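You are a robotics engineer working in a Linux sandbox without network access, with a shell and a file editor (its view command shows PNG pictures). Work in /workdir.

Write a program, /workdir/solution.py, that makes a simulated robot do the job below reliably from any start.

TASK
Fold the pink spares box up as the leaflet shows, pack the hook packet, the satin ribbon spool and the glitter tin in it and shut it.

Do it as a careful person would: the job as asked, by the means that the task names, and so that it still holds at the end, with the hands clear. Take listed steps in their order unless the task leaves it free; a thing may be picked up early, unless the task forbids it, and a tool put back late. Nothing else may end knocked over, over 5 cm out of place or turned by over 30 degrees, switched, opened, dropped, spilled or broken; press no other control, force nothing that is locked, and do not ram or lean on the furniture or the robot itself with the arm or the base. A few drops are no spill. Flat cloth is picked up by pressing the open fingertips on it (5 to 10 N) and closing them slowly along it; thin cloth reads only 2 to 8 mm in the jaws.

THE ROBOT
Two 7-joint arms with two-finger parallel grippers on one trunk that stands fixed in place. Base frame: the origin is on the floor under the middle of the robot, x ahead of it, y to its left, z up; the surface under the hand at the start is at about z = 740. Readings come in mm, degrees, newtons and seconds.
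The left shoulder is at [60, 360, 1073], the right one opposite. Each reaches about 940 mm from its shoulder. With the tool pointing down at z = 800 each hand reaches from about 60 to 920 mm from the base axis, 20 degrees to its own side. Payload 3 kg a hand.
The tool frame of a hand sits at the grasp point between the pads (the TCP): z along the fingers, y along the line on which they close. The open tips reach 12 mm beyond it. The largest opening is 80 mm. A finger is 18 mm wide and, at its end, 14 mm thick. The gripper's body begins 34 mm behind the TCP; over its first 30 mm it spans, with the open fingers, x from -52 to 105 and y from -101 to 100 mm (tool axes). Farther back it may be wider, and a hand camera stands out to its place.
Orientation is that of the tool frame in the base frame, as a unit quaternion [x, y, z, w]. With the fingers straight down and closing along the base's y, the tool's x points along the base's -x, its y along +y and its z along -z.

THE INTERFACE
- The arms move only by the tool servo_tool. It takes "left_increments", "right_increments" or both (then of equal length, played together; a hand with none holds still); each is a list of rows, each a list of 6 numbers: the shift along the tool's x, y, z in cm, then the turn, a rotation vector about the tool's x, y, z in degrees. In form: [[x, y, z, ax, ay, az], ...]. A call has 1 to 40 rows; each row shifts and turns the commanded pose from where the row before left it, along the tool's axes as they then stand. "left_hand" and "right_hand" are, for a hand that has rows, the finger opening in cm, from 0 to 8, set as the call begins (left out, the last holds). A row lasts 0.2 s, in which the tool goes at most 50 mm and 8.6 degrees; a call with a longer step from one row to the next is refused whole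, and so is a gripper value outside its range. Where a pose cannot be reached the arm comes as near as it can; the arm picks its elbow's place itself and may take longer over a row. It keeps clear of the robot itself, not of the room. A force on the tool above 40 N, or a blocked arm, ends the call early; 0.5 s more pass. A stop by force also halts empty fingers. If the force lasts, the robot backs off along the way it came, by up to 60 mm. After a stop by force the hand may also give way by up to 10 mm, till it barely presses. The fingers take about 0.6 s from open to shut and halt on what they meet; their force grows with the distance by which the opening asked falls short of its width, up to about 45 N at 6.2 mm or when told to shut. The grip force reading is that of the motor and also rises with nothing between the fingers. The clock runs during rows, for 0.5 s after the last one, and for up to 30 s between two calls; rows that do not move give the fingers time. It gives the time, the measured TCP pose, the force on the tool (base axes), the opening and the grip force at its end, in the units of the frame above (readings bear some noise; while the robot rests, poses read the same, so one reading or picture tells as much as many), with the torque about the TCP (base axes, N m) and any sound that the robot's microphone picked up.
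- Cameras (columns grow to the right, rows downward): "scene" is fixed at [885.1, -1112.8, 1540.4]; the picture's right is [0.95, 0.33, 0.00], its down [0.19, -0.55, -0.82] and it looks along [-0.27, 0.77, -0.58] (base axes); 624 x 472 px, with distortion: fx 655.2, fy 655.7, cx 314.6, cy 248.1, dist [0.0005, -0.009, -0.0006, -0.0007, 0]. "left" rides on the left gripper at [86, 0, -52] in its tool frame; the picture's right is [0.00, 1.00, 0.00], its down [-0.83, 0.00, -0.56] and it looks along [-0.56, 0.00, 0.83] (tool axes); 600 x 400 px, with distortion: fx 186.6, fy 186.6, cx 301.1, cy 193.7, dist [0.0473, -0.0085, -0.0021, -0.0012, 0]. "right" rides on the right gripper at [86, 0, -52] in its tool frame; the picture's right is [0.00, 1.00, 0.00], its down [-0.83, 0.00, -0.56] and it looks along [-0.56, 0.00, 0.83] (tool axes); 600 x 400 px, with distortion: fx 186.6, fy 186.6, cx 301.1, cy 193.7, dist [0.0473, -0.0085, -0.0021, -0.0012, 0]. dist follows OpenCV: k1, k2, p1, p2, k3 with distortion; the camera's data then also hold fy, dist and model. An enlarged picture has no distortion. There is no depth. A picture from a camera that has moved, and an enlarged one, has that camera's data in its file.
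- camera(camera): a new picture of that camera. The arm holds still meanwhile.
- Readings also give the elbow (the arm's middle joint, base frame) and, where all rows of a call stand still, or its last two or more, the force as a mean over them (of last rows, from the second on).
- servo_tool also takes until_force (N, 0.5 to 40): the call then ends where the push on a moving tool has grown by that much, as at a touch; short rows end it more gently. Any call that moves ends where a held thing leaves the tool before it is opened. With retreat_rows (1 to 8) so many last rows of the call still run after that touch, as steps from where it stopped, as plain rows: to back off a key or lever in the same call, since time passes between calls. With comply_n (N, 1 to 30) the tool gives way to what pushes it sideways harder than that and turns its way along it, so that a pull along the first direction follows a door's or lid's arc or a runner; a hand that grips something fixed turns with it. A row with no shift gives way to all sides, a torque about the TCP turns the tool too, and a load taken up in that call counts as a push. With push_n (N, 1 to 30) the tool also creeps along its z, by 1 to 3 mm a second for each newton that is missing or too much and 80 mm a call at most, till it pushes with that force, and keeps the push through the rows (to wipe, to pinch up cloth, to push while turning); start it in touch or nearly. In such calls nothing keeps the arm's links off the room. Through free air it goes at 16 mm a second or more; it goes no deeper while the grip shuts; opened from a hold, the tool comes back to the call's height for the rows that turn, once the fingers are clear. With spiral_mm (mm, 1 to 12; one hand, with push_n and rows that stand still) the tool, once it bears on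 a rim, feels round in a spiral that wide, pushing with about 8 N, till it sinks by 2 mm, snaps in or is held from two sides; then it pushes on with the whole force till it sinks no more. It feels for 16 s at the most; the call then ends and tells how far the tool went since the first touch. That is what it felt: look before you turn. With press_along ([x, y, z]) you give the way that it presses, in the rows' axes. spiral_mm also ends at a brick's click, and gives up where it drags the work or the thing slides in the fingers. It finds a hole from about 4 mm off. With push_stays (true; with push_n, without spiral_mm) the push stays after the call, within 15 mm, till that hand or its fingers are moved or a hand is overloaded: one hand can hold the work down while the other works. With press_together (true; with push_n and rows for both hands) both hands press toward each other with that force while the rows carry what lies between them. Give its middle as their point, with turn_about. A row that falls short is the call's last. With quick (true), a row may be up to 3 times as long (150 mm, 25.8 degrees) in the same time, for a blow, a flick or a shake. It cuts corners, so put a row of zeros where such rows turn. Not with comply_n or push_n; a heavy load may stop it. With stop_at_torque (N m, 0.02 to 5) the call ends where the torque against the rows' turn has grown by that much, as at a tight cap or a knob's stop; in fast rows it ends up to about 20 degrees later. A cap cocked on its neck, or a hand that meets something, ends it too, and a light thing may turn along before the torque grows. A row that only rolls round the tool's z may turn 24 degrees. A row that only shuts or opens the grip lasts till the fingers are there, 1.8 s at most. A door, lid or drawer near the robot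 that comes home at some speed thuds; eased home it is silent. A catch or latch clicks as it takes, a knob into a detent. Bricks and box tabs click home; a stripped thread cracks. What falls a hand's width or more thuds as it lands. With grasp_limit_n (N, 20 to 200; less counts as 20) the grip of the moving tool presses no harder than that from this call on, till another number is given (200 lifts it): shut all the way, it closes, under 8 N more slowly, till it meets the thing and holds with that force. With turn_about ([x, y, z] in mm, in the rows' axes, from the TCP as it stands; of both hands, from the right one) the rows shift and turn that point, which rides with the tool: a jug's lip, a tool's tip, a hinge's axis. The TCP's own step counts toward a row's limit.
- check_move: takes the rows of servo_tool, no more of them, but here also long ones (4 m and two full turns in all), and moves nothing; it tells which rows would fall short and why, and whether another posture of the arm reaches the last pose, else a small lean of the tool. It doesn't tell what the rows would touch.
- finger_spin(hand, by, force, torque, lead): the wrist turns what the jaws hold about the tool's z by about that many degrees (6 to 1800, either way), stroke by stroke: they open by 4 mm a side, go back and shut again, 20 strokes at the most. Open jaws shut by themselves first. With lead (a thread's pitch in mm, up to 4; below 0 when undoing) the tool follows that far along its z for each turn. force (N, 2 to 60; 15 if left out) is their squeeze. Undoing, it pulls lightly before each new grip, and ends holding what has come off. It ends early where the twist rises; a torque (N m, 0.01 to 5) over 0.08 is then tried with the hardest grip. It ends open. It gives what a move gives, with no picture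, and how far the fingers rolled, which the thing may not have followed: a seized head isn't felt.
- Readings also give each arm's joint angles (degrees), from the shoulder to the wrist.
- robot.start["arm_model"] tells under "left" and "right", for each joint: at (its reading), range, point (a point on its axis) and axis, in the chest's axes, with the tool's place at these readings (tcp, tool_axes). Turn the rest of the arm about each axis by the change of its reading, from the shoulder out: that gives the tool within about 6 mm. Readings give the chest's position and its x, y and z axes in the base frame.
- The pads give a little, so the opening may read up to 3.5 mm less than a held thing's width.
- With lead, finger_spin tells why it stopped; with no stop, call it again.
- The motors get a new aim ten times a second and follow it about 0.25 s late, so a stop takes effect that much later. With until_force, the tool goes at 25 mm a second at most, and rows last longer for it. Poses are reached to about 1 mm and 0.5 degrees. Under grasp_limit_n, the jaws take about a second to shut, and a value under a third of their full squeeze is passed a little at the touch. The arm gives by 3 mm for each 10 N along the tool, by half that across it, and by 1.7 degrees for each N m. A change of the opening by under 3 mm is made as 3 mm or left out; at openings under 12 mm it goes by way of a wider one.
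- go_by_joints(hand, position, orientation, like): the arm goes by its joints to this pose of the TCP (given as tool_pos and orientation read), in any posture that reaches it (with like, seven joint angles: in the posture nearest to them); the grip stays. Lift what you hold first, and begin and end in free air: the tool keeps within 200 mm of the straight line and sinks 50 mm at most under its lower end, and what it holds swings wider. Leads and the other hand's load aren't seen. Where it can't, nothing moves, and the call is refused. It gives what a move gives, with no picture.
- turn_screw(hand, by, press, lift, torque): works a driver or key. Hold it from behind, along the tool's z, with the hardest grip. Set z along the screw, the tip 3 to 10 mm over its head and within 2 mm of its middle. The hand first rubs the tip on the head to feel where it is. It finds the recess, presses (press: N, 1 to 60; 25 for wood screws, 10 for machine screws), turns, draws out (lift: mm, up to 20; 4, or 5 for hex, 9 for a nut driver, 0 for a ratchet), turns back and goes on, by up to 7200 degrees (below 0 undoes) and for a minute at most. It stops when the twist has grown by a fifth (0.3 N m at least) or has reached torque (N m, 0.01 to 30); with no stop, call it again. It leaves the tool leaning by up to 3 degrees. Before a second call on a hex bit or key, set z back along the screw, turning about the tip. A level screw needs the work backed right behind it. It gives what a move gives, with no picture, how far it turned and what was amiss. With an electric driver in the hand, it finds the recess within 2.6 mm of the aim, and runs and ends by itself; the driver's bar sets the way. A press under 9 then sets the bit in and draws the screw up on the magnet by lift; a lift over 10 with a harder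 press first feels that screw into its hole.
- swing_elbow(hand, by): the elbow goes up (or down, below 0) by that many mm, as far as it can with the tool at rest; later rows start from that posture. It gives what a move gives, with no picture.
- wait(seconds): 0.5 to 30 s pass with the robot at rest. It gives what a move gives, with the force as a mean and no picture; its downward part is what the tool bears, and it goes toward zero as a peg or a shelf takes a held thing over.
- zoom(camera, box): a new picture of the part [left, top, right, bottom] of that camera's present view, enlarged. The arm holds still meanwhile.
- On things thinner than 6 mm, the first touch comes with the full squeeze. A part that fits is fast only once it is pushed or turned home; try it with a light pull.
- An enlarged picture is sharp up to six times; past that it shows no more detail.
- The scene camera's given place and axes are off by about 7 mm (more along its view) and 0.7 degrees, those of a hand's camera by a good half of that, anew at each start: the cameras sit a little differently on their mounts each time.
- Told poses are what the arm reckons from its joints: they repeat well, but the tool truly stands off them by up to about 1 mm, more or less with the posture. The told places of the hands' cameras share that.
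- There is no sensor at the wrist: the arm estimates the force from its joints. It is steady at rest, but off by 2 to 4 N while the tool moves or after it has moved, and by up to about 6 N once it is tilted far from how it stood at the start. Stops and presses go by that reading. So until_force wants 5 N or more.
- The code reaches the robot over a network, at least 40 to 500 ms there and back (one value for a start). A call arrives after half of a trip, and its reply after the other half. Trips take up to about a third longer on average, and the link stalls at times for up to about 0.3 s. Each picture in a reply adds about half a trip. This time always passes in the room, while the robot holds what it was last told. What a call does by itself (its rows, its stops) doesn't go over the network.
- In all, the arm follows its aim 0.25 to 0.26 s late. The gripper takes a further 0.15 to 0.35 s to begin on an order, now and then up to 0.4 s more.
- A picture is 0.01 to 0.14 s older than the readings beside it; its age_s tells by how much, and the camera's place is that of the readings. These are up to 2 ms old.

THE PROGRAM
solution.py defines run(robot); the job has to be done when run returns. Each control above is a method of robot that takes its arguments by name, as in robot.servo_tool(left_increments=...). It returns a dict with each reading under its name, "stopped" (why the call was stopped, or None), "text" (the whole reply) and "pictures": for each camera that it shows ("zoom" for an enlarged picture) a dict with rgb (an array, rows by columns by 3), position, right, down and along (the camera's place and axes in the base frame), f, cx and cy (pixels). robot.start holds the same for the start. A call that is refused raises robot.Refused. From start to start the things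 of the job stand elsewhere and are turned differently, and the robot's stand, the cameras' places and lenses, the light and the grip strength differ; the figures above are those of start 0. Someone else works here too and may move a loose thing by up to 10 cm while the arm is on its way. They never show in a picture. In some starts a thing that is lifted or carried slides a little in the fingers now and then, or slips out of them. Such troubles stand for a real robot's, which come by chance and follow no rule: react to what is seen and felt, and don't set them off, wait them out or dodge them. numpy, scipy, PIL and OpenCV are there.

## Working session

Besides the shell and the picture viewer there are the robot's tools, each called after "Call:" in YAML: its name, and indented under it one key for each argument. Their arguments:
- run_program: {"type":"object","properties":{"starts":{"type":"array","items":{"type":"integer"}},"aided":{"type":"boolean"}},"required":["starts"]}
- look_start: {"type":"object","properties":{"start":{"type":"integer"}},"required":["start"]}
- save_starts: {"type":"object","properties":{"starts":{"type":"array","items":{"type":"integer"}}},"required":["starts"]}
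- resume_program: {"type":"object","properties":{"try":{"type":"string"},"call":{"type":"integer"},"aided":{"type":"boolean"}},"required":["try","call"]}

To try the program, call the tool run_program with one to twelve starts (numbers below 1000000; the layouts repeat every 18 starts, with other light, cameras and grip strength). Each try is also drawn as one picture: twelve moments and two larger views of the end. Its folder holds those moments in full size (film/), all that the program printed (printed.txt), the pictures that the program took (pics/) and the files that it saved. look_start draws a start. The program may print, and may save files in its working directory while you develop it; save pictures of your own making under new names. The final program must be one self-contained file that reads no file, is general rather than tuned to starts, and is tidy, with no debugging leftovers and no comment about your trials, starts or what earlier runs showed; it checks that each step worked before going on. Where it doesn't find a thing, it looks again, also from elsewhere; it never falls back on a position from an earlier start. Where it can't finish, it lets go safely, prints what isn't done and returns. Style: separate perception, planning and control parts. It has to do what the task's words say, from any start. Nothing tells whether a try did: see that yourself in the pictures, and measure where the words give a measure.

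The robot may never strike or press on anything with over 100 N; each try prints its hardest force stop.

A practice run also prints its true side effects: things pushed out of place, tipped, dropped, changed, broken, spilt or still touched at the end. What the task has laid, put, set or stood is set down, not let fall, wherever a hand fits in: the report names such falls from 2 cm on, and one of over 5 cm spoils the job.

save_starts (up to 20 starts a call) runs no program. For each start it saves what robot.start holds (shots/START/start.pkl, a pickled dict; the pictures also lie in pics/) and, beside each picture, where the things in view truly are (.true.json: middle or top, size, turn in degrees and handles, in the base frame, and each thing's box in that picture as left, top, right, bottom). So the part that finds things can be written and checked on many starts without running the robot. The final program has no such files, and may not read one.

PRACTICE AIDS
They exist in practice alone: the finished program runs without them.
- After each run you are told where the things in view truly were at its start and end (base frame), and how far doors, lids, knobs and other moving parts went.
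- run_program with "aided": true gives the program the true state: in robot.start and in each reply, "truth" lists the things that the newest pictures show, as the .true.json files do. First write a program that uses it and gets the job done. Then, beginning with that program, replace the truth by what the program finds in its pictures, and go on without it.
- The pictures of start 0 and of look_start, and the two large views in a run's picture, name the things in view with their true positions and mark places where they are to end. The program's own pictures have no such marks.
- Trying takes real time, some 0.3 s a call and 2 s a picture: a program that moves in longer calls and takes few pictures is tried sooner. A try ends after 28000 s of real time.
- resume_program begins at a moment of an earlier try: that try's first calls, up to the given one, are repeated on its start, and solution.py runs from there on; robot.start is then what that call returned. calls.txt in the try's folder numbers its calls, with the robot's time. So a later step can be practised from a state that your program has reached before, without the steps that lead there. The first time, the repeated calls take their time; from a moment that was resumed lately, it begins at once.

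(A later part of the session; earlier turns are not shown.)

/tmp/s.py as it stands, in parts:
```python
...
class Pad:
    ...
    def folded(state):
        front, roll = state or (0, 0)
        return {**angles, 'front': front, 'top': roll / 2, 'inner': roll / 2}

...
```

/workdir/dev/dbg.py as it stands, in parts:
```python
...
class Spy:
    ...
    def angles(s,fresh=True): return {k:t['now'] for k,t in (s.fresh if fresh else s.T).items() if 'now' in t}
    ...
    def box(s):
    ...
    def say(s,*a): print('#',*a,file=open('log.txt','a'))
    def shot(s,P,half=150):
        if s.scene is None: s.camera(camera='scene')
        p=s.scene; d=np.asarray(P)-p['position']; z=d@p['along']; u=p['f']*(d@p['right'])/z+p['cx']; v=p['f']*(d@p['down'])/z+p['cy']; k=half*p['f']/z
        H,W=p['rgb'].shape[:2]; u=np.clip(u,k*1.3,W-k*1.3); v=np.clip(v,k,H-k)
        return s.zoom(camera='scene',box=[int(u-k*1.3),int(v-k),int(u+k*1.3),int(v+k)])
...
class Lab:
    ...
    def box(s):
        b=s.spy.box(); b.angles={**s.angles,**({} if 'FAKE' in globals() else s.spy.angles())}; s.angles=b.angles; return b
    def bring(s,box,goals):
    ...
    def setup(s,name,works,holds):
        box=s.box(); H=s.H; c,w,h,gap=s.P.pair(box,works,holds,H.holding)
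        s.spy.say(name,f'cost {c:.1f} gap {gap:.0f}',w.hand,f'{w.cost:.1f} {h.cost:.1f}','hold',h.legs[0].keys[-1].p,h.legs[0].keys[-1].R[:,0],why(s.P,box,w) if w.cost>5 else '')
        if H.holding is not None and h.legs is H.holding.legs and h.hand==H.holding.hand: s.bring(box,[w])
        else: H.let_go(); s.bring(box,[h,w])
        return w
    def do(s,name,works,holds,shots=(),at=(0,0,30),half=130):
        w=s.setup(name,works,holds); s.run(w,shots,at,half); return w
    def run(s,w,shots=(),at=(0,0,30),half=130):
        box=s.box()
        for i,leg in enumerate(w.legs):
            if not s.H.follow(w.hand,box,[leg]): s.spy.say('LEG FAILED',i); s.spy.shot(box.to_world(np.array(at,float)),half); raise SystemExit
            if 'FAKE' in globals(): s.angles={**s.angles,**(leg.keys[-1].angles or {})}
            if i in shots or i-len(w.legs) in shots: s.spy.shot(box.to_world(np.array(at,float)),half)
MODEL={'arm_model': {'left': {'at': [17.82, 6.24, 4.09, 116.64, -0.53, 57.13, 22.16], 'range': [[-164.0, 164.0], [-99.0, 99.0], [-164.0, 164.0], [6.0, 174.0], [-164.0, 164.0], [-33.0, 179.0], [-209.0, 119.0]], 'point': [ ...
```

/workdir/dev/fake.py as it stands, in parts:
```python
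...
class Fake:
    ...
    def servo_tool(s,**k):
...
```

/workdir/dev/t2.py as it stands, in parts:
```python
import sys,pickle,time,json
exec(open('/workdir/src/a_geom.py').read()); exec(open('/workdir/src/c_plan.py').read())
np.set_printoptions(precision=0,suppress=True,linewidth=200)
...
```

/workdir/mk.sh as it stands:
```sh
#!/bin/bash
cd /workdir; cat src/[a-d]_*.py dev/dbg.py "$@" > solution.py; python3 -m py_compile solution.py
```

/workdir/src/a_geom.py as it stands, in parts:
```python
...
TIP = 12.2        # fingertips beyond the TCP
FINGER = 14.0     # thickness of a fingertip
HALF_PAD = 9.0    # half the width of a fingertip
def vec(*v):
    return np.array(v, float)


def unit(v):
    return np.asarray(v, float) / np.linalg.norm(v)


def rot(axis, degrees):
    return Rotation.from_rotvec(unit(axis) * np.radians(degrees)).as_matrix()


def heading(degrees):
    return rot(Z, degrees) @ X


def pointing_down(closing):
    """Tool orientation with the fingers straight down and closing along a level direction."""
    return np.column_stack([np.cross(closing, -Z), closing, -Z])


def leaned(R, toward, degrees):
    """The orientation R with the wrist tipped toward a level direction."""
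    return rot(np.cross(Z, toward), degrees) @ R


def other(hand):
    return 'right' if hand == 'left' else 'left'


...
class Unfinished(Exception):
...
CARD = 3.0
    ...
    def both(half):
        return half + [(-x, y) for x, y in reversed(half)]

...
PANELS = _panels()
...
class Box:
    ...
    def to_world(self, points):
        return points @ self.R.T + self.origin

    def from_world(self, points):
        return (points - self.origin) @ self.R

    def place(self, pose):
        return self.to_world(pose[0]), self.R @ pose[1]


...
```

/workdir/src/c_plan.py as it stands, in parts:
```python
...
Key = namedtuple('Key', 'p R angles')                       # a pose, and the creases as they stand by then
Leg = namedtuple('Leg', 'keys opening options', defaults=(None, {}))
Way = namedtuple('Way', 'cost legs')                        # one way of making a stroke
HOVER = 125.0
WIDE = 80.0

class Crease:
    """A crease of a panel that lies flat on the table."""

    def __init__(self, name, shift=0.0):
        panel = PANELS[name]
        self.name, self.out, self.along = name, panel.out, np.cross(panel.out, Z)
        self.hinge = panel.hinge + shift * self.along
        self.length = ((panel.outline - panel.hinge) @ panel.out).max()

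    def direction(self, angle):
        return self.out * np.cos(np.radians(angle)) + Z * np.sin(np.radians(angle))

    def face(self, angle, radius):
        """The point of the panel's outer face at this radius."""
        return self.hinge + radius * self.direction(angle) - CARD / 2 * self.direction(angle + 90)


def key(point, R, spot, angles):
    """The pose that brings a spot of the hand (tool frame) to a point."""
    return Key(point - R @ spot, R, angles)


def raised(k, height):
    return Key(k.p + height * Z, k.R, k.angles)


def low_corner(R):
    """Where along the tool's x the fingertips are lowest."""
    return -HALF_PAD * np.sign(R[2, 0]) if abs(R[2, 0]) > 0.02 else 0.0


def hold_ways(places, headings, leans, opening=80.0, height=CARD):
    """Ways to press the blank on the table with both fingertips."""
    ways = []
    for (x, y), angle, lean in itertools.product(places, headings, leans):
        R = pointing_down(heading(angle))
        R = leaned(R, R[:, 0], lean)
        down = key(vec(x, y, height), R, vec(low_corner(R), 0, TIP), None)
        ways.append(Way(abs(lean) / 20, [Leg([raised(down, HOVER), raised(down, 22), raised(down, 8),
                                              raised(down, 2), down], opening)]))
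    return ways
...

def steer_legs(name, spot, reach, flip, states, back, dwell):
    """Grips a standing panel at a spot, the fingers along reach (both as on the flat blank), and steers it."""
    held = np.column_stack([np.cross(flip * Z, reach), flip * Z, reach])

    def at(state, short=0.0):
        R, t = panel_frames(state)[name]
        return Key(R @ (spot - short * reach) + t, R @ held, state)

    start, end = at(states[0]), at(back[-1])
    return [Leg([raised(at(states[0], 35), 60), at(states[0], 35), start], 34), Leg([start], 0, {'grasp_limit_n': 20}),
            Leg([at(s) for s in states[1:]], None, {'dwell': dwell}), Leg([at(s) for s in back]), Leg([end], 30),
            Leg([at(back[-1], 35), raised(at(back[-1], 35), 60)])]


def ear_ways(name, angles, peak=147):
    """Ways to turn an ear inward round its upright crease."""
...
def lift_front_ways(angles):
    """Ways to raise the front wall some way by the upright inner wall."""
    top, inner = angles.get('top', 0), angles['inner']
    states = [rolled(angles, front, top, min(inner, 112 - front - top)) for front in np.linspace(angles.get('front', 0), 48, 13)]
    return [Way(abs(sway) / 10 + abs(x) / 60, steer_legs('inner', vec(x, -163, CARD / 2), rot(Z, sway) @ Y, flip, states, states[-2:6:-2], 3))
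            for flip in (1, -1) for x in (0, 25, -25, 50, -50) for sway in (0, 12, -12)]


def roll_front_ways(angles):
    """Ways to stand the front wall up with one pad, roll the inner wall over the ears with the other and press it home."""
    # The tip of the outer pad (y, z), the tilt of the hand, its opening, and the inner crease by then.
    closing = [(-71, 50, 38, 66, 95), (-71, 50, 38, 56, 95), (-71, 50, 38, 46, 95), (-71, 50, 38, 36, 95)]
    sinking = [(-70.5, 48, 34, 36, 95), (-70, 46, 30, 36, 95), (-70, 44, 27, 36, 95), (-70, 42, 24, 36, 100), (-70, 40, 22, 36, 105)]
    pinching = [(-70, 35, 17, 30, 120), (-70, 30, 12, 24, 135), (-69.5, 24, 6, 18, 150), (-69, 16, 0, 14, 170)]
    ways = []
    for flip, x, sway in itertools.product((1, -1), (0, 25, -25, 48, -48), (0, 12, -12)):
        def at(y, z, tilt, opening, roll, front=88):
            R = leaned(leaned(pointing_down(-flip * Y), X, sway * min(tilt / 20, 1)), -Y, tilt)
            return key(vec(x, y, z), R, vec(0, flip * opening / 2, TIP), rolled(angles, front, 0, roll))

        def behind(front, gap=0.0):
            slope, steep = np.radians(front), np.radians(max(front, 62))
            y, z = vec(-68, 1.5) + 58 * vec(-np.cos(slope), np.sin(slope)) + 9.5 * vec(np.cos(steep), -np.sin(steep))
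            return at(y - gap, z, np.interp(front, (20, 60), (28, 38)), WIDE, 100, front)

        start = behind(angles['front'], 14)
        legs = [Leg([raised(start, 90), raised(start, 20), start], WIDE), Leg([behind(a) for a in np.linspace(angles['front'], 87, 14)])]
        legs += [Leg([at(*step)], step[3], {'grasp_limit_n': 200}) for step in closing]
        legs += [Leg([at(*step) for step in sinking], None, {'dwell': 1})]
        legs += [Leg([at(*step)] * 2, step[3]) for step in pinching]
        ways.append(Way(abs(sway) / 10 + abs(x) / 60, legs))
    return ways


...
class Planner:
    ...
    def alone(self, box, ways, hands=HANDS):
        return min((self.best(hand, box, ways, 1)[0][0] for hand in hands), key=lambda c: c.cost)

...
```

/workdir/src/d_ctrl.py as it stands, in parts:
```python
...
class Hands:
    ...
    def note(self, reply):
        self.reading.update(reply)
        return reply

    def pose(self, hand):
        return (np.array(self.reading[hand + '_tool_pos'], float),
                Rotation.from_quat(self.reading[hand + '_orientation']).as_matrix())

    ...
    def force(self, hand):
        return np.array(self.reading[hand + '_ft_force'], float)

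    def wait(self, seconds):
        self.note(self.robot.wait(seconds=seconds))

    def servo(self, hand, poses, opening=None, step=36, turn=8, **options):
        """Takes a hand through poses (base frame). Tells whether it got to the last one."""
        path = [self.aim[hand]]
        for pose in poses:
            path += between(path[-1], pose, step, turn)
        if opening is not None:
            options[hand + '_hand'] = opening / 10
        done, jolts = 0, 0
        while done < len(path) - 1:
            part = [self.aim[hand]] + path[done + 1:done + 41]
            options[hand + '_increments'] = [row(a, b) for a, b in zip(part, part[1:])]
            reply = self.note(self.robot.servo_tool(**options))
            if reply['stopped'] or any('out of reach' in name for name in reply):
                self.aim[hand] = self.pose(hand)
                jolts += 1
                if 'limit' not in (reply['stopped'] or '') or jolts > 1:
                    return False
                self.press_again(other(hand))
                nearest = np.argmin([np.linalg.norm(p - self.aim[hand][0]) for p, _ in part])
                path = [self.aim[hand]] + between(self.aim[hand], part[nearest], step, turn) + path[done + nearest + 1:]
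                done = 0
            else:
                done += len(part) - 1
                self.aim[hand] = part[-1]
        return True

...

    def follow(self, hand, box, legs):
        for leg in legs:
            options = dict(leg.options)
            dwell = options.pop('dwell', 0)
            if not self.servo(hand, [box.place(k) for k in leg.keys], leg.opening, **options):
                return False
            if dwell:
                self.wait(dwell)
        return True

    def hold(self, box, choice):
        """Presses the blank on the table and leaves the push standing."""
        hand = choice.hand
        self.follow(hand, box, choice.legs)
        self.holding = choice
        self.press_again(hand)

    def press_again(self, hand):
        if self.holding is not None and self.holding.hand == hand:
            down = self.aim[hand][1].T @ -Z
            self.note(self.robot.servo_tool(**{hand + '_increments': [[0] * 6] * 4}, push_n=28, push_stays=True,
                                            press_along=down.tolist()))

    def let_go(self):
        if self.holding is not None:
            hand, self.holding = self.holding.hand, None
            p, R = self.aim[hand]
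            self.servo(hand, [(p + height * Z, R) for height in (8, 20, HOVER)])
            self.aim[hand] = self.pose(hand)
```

```bash
cd /workdir
tail -3 runs/045_start1/calls.txt
```

```text
118 255.4 s servo_tool
119 256.7 s servo_tool
120 256.9 s zoom
```

View /workdir/dev/maps.png

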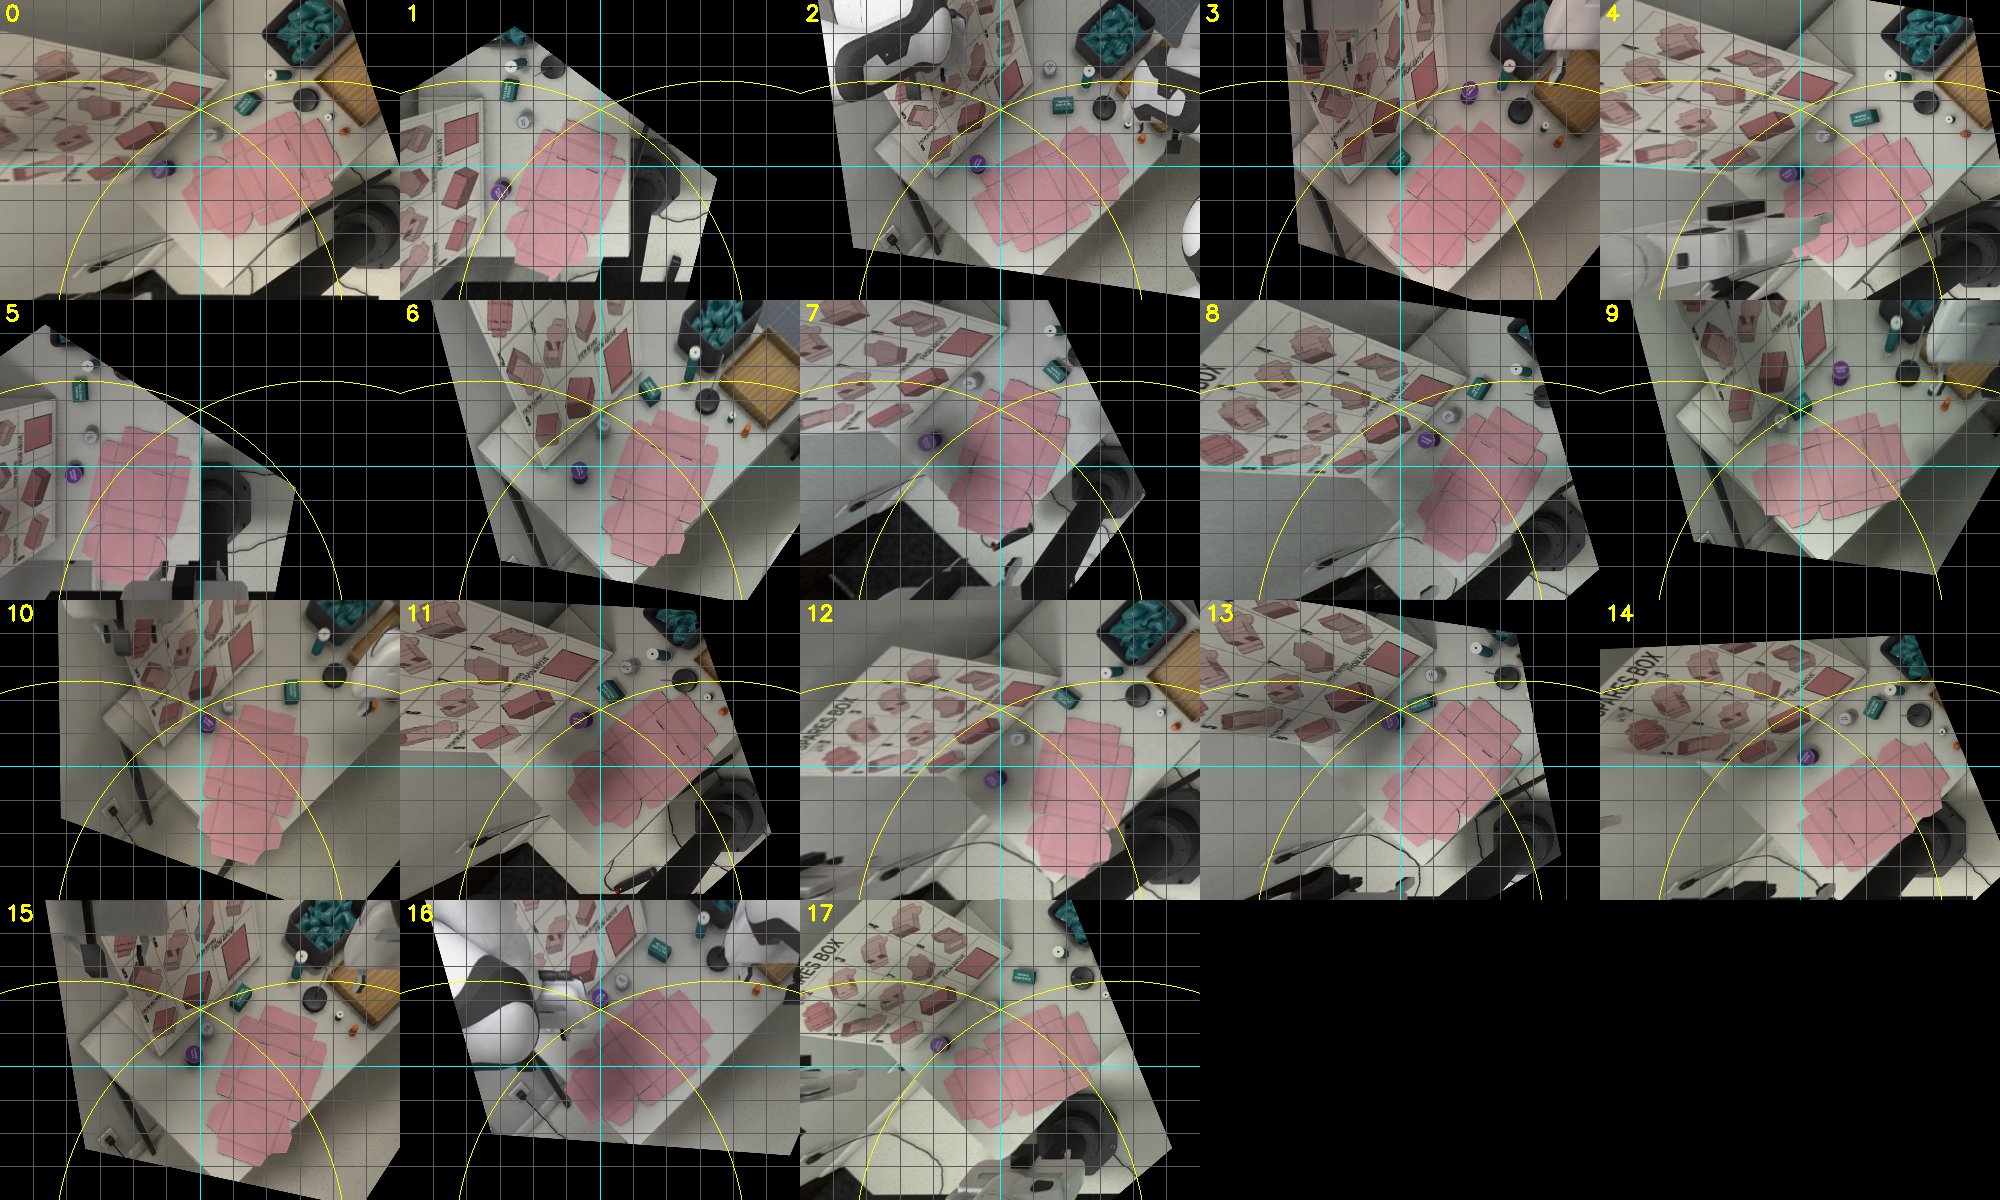

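```bash
cd /workdir; cp src/c_plan.py dev/c_plan_v3.py; python3 - <<'E'
s=open('/workdir/src/c_plan.py').read()
a=s.index('class Crease:'); b=s.index('def steer_legs(')
new='''class Crease:
    """A level crease, and the stretch of card beyond it. Angles count from the table."""

    def __init__(self, hinge, out, length):
        self.hinge, self.out, self.length, self.along = hinge, out, length, np.cross(out, Z)

    @classmethod
    def of(cls, name, shift=0.0):
        panel = PANELS[name]
        return cls(panel.hinge + shift * np.cross(panel.out, Z), panel.out, ((panel.outline - panel.hinge) @ panel.out).max())

    def direction(self, angle):
        return self.out * np.cos(np.radians(angle)) + Z * np.sin(np.radians(angle))

    def face(self, angle, radius):
        """The point of the card's outer face at this radius."""
        return self.hinge + radius * self.direction(angle) - CARD / 2 * self.direction(angle + 90)


def key(point, R, spot, angles):
    """The pose that brings a spot of the hand (tool frame) to a point."""
    return Key(point - R @ spot, R, angles)


def moved(k, shift):
    return Key(k.p + shift, k.R, k.angles)


def raised(k, height):
    return moved(k, height * Z)


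def low_corner(R):
    """Where along the tool's x the fingertips are lowest."""
    return -HALF_PAD * np.sign(R[2, 0]) if abs(R[2, 0]) > 0.02 else 0.0


def hold_ways(places, headings, leans, opening=WIDE, height=CARD):
    """Ways to press the box on the table with both fingertips."""
    ways = []
    for (x, y), angle, lean in itertools.product(places, headings, leans):
        R = pointing_down(heading(angle))
        R = leaned(R, R[:, 0], lean)
        down = key(vec(x, y, height), R, vec(low_corner(R), 0, TIP), None)
        ways.append(Way(abs(lean) / 20, [Leg([raised(down, h) for h in (HOVER, 22, 8, 2, 0)], opening)]))
    return ways


class Pusher:
    """A flat of a fingertip that faces a crease from outside: the pad of the outer finger, or the flanks of both."""

    def __init__(self, crease, flip, sway, folded, pad):
        self.crease, self.flip, self.folded, self.pad = crease, flip, folded, pad
        self.upright = leaned(pointing_down(flip * (crease.out if pad else crease.along)), crease.along, sway)
        self.thickness = FINGER if pad else 2 * HALF_PAD

    def at(self, point, tilt, angle):
        R = leaned(self.upright, self.crease.out, tilt)
        if self.pad:
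            return key(point, R, vec(low_corner(R), self.flip * WIDE / 2, TIP), self.folded(angle))
        return key(point, R, vec(-HALF_PAD * np.sign(R[:, 0] @ self.crease.out), 0, TIP), self.folded(angle))

    def by_edge(self, steps):
        """Keys at (distance out, height) from the foot of the flat panel's edge."""
        edge = self.crease.face(0, self.crease.length)
        return [self.at(edge + out * self.crease.out + height * Z, 4, 0) for out, height in steps]

    def push(self, angle, tilt, depth, squeeze):
        """The key that has the card at an angle: up to about upright by its edge, beyond that by its face."""
        crease = self.crease
        if angle < 90 - tilt:
            point = crease.face(angle, crease.length) - depth * (rot(crease.along, -tilt) @ Z)
        else:
            point = crease.face(angle, crease.length - depth)
            point = point - max(self.thickness * np.sin(np.radians(angle + tilt - 180)), 0) * crease.direction(angle + 90)
        return self.at(point - squeeze * crease.out, tilt, angle)


def prise_ways(name, angles, shifts, peak, squeeze, dwell=1.5):
    """Ways to take a flat panel up by friction on its edge and to bend it to a peak angle."""
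    ways = []
    for shift, flip, sway in itertools.product(shifts, (1, -1), (0, 10, -10)):
        pad = Pusher(Crease.of(name, shift), flip, sway, lambda angle: {**angles, name: angle}, pad=True)
        inward = -pad.crease.out

        def arc(steps):
            return [pad.push(a, np.interp(a, (15, 70), (4, 12)), np.interp(a, (10, 35, 70), (8, 9, 13)),
                             np.interp(a, (20, 70), (6, 2))) for a in steps]

        lift = [(-5 - height ** 2 / 85, height) for height in (2, 5, 8, 12, 16, 20, 23)]
        back = arc(np.linspace(peak, 0.5 * peak - 4, 5)[1:])
        back[-1] = moved(back[-1], -8 * inward)
        legs = [Leg(pad.by_edge([(10, HOVER), (7, 22)]), WIDE),
                Leg(pad.by_edge([(7, 8), (7, 2), (7, 0), (4, 0), (0, 0), (-3, 0), (-5, 0)]), None, {'feel': squeeze * inward}),
                Leg(pad.by_edge(lift + [(-2, 20), (5, 12), (5, 3), (4, 0), (0, 0), (-3, 0), (-6, 0)]), None, {'feel': (squeeze - 3) * inward}),
                Leg(arc([12, 15, 19, *np.linspace(24, peak, int(peak / 8))]), None, {'dwell': dwell}),
                Leg(back + [raised(back[-1], 45), raised(back[-1], HOVER - 30)])]
        ways.append(Way(abs(sway) / 8 + abs(shift - shifts[0]) / 60, legs))
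    return ways


def overfold_ways(name, angles, shifts, peak, force):
    """Ways to push a raised panel over and press it down, so that it springs back to about upright."""
    ways = []
    for shift, flip, lean in itertools.product(shifts, (1, -1), (12, 22)):
        flank = Pusher(Crease.of(name, shift), flip, 0, lambda angle: {**angles, name: angle}, pad=False)
        crease = flank.crease

        def arc(steps):
            return [flank.push(a, lean, np.interp(a, (50, 100), (11, 9)), 1) for a in steps]

        start = moved(arc([angles[name]])[0], 14 * crease.out)
        press = -force * crease.direction(90 - (180 - peak) / 2)
        back = arc(np.linspace(peak, 70, 7)[1:])
        legs = [Leg([raised(start, HOVER - 15), raised(start, 25), raised(start, 6), start], 0),
                Leg(arc(np.linspace(angles[name], peak, 17)), None, {'press': press}),
                Leg(back + [raised(back[-1], 45), raised(back[-1], HOVER - 30)])]
        ways.append(Way(abs(lean - 12) / 20 + abs(shift - shifts[0]) / 60, legs))
    return ways


def swing_ways(angles, shut):
    """Ways to push the raised back wall upright from behind, and to go on till the lid is at a given angle."""
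    ways = []
    for x, flip, lean in itertools.product((0, 45, -45), (1, -1), (20, 32)):
        wall = Pusher(Crease(PANELS['back'].hinge + x * X, Y, 174.5), flip, 0, lambda a: {**angles, 'back': a}, pad=False)
        lid = Pusher(Crease(vec(x, 66.5, 53), Y, 123), flip, 0, lambda a: {**angles, 'back': 90, 'lid': a - 90}, pad=False)
        keys = [wall.push(a, lean, 22, 0) for a in np.linspace(angles['back'], 90, 12)]
        start = moved(keys[0], 26 * Y)
        legs = [Leg([raised(start, 70), start], 0), Leg(keys, None, {'dwell': 1 if shut else 4})]
        if shut:
            legs += [Leg([lid.push(90 + a, lean, 22, 1) for a in np.linspace(low, high, 8)[1:]])
                     for low, high in zip((0, *shut), shut)]
        else:
            back = [wall.push(a, lean, 22, 0) for a in (78, 66, 54, 44)]
            legs += [Leg(back + [raised(moved(back[-1], 15 * Y), 70)])]
        ways.append(Way(abs(x) / 60 + lean / 40, legs))
    return ways


'''
s=s[:a]+new+s[b:]
s=s.replace('''def roll_front_ways(angles):''','''def lift_back_ways(angles):
    """Ways to raise the back wall and the lid some way by the upright flap."""
    states = [{**angles, 'back': back, 'flap': angles['flap'] - back / 2} for back in np.linspace(0, 46, 14)]
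    return [Way(abs(sway) / 10 + abs(x) / 60, steer_legs('flap', vec(x, 273, CARD / 2), rot(Z, sway) @ -Y, flip, states, states[-2:6:-2], 3))
            for flip in (1, -1) for x in (0, 40, -40) for sway in (0, 12, -12)]


def drag_ways(angles, shift, turn):
    """Ways to take the box by its front wall and slide it over the table, by a shift and a turn about its middle."""
    ways = []
    for x, flip, sway in itertools.product((0, 45, -45), (1, -1), (0, 15, -15)):
        grip = Key(vec(x, -63, 40), leaned(pointing_down(flip * Y), X, sway), angles)
        count = int(max(np.linalg.norm(shift) / 12, abs(turn) / 4)) + 2
        keys = [Key(rot(Z, share * turn) @ grip.p + share * shift, rot(Z, share * turn) @ grip.R, {})
                for share in np.linspace(0, 1, count)]
        legs = [Leg([raised(grip, HOVER - 30), raised(grip, 20), grip], 36), Leg([grip], 0, {'grasp_limit_n': 20}), Leg(keys),
                Leg(keys[-1:], 36), Leg([raised(keys[-1], HOVER - 30)])]
        ways.append(Way(abs(x) / 60 + abs(sway) / 10, legs))
    return ways


def roll_front_ways(angles):''')
open('/workdir/src/c_plan.py','w').write(s)

s=open('/workdir/src/d_ctrl.py').read()
a=s.index('    def follow('); b=s.index('    def hold(')
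s=s[:a]+'''    def follow(self, hand, box, legs):
        """Plays the legs of a stroke. What a leg feels of the card shifts the box for the legs after it."""
        for leg in legs:
            options = dict(leg.options)
            dwell, feel, press = (options.pop(name, None) for name in ('dwell', 'feel', 'press'))
            if not self.servo(hand, [box.place(k) for k in leg.keys], leg.opening, **options):
                return False
            if feel is not None:
                box.origin = box.origin + self.lean_on(hand, box.R @ feel)
            if press is not None:
                self.press(hand, box.R @ press, rows=22)
            if dwell:
                self.wait(dwell)
        return True

    def lean_on(self, hand, force):
        """Shifts the hand along a force till it pushes about that hard. Gives the shift."""
        way, shift = unit(force), 0.0
        for _ in range(3):
            missing = np.linalg.norm(force) + self.force(hand) @ way
            step = np.clip(missing / 2, -2, 3.5)
            if -4 < missing < 2 or not self.servo(hand, [(self.aim[hand][0] + step * way, self.aim[hand][1])] * 2):
                break
            shift += step
        return shift * way

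    def press(self, hand, force, rows, **options):
        along = self.aim[hand][1].T @ unit(force)
        self.note(self.robot.servo_tool(**{hand + '_increments': [[0] * 6] * rows}, push_n=float(np.linalg.norm(force)),
                                        press_along=along.tolist(), **options))

'''+s[b:]
s=s.replace('''            down = self.aim[hand][1].T @ -Z
            self.note(self.robot.servo_tool(**{hand + '_increments': [[0] * 6] * 4}, push_n=28, push_stays=True,
                                            press_along=down.tolist()))
''','''            self.press(hand, -28 * Z, rows=4, push_stays=True)
''')
s=s.replace('''                if 'limit' not in (reply['stopped'] or '') or jolts > 1:
                    return False
                self.press_again(other(hand))
''','''                self.press_again(other(hand))
                if 'limit' not in (reply['stopped'] or '') or jolts > 1:
                    return False
''')
open('/workdir/src/d_ctrl.py','w').write(s)
E
cat > dev/steps.py <<'E'
def holds(name,phase):
    s=np.sign(PANELS[name].out[0]); lean=(0,12,-12,24,-24)
    if name.startswith('side'): return hold_ways([(-s*x,0) for x in((55,68) if phase==1 else (10,30))],(90,270),lean)
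    if name.startswith('wing'): return hold_ways([(-s*x,182) for x in((52,70) if phase==1 else (20,45))],(90,270),lean,50)
    if name=='flap' and phase==1: return hold_ways([(0,135),(0,150)],(0,180),(24,-24,35,-35),60)+hold_ways([(55,170),(-55,170)],(90,270),(0,12,-12),60)
    if name=='flap': return hold_ways([(0,135),(0,155)],(0,180),lean,60)
BASE=hold_ways([(x,104) for x in(-52,0,52)],(90,270),(0,10,-10))
LID=hold_ways([(x,160) for x in(-25,0,25)],(0,180),(0,15,-15))
RIM=hold_ways([(x,-62) for x in(-25,0,25)],(0,180),(0,15,-15,28,-28),60,54.5)
def lock(L,w):
    H=L.H; S=L.spy; h=w.hand; box=L.box(); p,R=H.aim[h]
    H.servo(h,[(p,R)]*4,8); down=0
    for i in range(10):
        down+=np.clip((35-H.force(h)[2])/3.5,0,6)
        H.servo(h,[(p-down*Z,leaned(R,box.R@Y,min(i,4)))]*(2 if i<3 else 8))
        S.say('lock',i,round(down,1),box.from_world(H.pose(h)[0]),(box.R.T@H.force(h)).round(),H.reading.get('heard'))
        if 'click' in H.reading['text']: break
    H.servo(h,[(p-(down-5)*Z,R)],34); H.aim[h]=H.pose(h)
    H.servo(h,[(p+10*Z,R),(p+110*Z,R)])
def sides(L):
    A=lambda: dict(L.box().angles)
    for t in '+-': L.do('prise side'+t,prise_ways('side'+t,A(),(0,30,-30),65,11),holds('side'+t,1))
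    for t in '-+': L.do('over side'+t,overfold_ways('side'+t,A(),(0,25,-25),140,26),holds('side'+t,2))
def front(L):
    A=lambda: dict(L.box().angles)
    for t in '-+': L.do('front ear'+t,ear_ways('front ear'+t,A()),LID+BASE)
    L.do('inner',prise_ways('inner',A(),(0,),138,12,4),BASE)
    L.do('lift',lift_front_ways(A()),BASE)
    lock(L,L.do('roll',roll_front_ways(A()),BASE))
def drag(L,shift):
    L.H.let_go(); box=L.box(); w=L.P.alone(box,drag_ways(box.angles,shift,0)); L.spy.say('drag',w.cost,w.hand); L.bring(box,[w]); L.run(w)
def lidparts(L):
    A=lambda: dict(L.box().angles)
    for t in '-+': L.do('back ear'+t,ear_ways('back ear'+t,A()),RIM)
    for n in ('wing+','wing-','flap'): L.do('prise '+n,prise_ways(n,A(),(0,45,-45) if n=='flap' else (0,),65,10 if n=='flap' else 9),holds(n,1))
    for n in ('flap','wing+','wing-')[::-1]: L.do('over '+n,overfold_ways(n,A(),(0,),172,18),holds(n,2))
def back(L):
    A=lambda: dict(L.box().angles)
    L.do('lift back',lift_back_ways(A()),RIM)
    L.do('swing',swing_ways(A(),()),RIM,shots=(-1,),at=(0,60,60),half=190)
def shut(L):
    A=lambda: dict(L.box().angles)
    ways=swing_ways(A(),(30,45,60,76)); w=L.setup('shut',ways,RIM); L.run(w,shots=(-1,),at=(0,0,60),half=150)
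    H=L.H; H.let_go(); h=w.hand; box=L.box(); p,R=H.aim[h]
    H.servo(h,[(p+box.R@vec(0,-3*k/8,-26*k/8),R) for k in range(1,9)]); H.press(h,-12*Z,20); L.spy.say(H.reading.get('heard'))
    H.servo(h,[(p-20*Z,R),(p-10*Z,R),(p,R),(p+100*Z,R)]); H.wait(3); L.spy.shot(box.to_world(vec(0,0,50)),150)
E
cat > dev/x11.py <<'E'
def run(robot):
  try:
    L=Lab(robot); sides(L); front(L); drag(L,vec(0,-70,0)); lidparts(L); back(L); shut(L)
  except SystemExit: pass
E
sed -i 's#dev/dbg.py "$@"#dev/dbg.py dev/steps.py "$@"#' mk.sh
python3 - <<'E'
s=open('/workdir/dev/dbg.py').read()
s=s.replace("if 'FAKE' in globals(): s.angles={**s.angles,**(leg.keys[-1].angles or {})}","""if 'FAKE' in globals():
                for n,v in (leg.keys[-1].angles or {}).items(): s.angles[n]=v
                if 'press' in leg.options: top={n:v*0.6 for n,v in s.angles.items() if v>130}
                if i==len(w.legs)-1 and any('press' in l.options for l in w.legs): s.angles.update(top)""")
open('/workdir/dev/dbg.py','w').write(s)
E
./mk.sh dev/x11.py; for n in 1 3; do python3 dev/fake.py $n | grep -v -e tcp -e '# lock'| cut -c1-230; done
```

```text
out of reach left [36.7] [[ 23.5 -21.4   6.7 174.    5.4  20.4 -87. ]]
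ok 459 s
# prise side+ cost 8.1 gap 12 left 0.5 0.6 hold [-61.7  -0.   16.8] [-1.   0.  -0.2] 
# prise side- cost 8.3 gap 12 right 0.5 0.6 hold [61.7  0.  16.8] [ 1.  -0.  -0.2] 
# over side- cost 2.9 gap 31 right 1.6 1.3 hold [23.7  0.  16.8] [ 1.  -0.  -0.2] 
# over side+ cost 4.0 gap 26 left 3.1 0.6 hold [-23.7  -0.   16.8] [-1.   0.  -0.2] 
# front ear- cost 0.0 gap 57 right 0.0 0.0 hold [-25.  160.   15.2] [0. 1. 0.] 
# front ear+ cost -0.4 gap 31 right 2.6 -3.0 hold [-25.  160.   15.2] [0. 1. 0.] 
# inner cost 1.7 gap 23 right 0.0 0.5 hold [ 45.3 104.   16.6] [ 1.  -0.  -0.2] 
# lift cost -1.4 gap 36 right 1.1 -2.5 hold [ 45.3 104.   16.6] [ 1.  -0.  -0.2] 
# roll cost 1.3 gap 27 right 3.6 -2.5 hold [ 45.3 104.   16.6] [ 1.  -0.  -0.2] 
# drag 0.0 left
# back ear- cost 7.5 gap 15 right 1.2 1.4 hold [ 25.  -59.8  69.5] [0.  0.9 0.5] 
# back ear+ cost 2.7 gap 28 left 1.2 1.4 hold [-25.  -59.8  69.5] [0.  0.9 0.5] 
# prise wing+ cost 207.3 gap 22 left 1.8 204.0 hold [-66.7 182.   17.8] [-0.9  0.  -0.4] 
# prise wing- cost 223.6 gap 0 right 1.2 0.7 hold [ 70.  182.   15.2] [ 1. -0.  0.] 
# prise flap cost 212.2 gap 11 left 203.8 0.6 hold [-48.7 170.   16.8] [-1.   0.  -0.2] card 31 leg 3 ball 2 at [ 45. 273.  90.] {'front': 88, 'top': 0} table 43 margin 0 room 43 miss 33
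# LEG FAILED 0

out of reach right [74.6] [[ 164.   -20.5 -135.6  167.2   13.3  -25.7 -209. ]]
out of reach right [75.5] [[ 164.   -20.4 -135.7  167.2   13.   -25.7 -209. ]]
out of reach right [52.4] [[ 164.   -18.1 -133.7  167.6   12.   -23.7 -209. ]]
out of reach right [21.4] [[ 35.3 -19.5   6.3 174.   29.4   8.  -38.6]]
ok 492 s
# prise side+ cost 107.1 gap 14 left 0.0 101.3 hold [-61.7  -0.   16.8] [-1.   0.  -0.2] 
# prise side- cost 6.4 gap 14 right 0.0 0.6 hold [61.7  0.  16.8] [ 1.  -0.  -0.2] 
# over side- cost 5.7 gap 18 right 0.9 1.3 hold [23.7  0.  16.8] [ 1.  -0.  -0.2] 
# over side+ cost 111.1 gap 18 left 106.4 1.3 hold [-23.7  -0.   16.8] [-1.   0.  -0.2] card 33 leg 1 ball 3 at [151.  52.  76.] {} table 48 margin 46 room -4 miss 0
# front ear- cost 0.0 gap 38 right 0.0 0.0 hold [-25.  160.   15.2] [0. 1. 0.] 
# front ear+ cost -1.2 gap 25 right 1.2 -3.0 hold [-25.  160.   15.2] [0. 1. 0.] 
# inner cost 0.7 gap 27 right 0.0 0.5 hold [ 45.3 104.   16.6] [ 1.  -0.  -0.2] 
# lift cost -2.1 gap 34 right 0.4 -2.5 hold [ 45.3 104.   16.6] [ 1.  -0.  -0.2] 
# roll cost 0.7 gap 27 right 2.9 -2.5 hold [ 45.3 104.   16.6] [ 1.  -0.  -0.2] 
# drag 0.0 right
# back ear- cost 250.9 gap -14 left 0.0 1.4 hold [-25.  -59.8  69.5] [-0.  -0.9 -0.5] 
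# back ear+ cost -0.4 gap 30 left 1.2 -1.6 hold [-25.  -59.8  69.5] [-0.  -0.9 -0.5] 
# prise wing+ cost 204.5 gap 53 left 0.0 204.5 hold [-48.7 182.   17.8] [ 0.9 -0.   0.4] 
# prise wing- cost 109.4 gap 19 right 3.0 103.9 hold [ 66.7 182.   17.8] [ 0.9 -0.  -0.4] 
# prise flap cost 108.9 gap 16 left 2.7 101.7 hold [-48.7 170.   16.8] [-1.   0.  -0.2] 
# over wing- cost 206.3 gap 20 right 203.0 1.3 hold [ 38.7 182.   16.8] [ 1.  -0.  -0.2] card 29 leg 1 ball 9 at [-71. 276.  72.] {'front': 88, 'top': 0} table 43 margin 0 room 290 miss 76
# LEG FAILED 0
```

```bash
cd /workdir; ls; wc -l src/* dev/steps.py dev/dbg.py dev/x11.py dev/fake.py
```

```text
__pycache__
dev
mk.sh
pics
runs
shots
solution.py
src
start0
  259 src/a_geom.py
  349 src/c_plan.py
  132 src/d_ctrl.py
   46 dev/steps.py
   94 dev/dbg.py
    4 dev/x11.py
   33 dev/fake.py
  917 total
```

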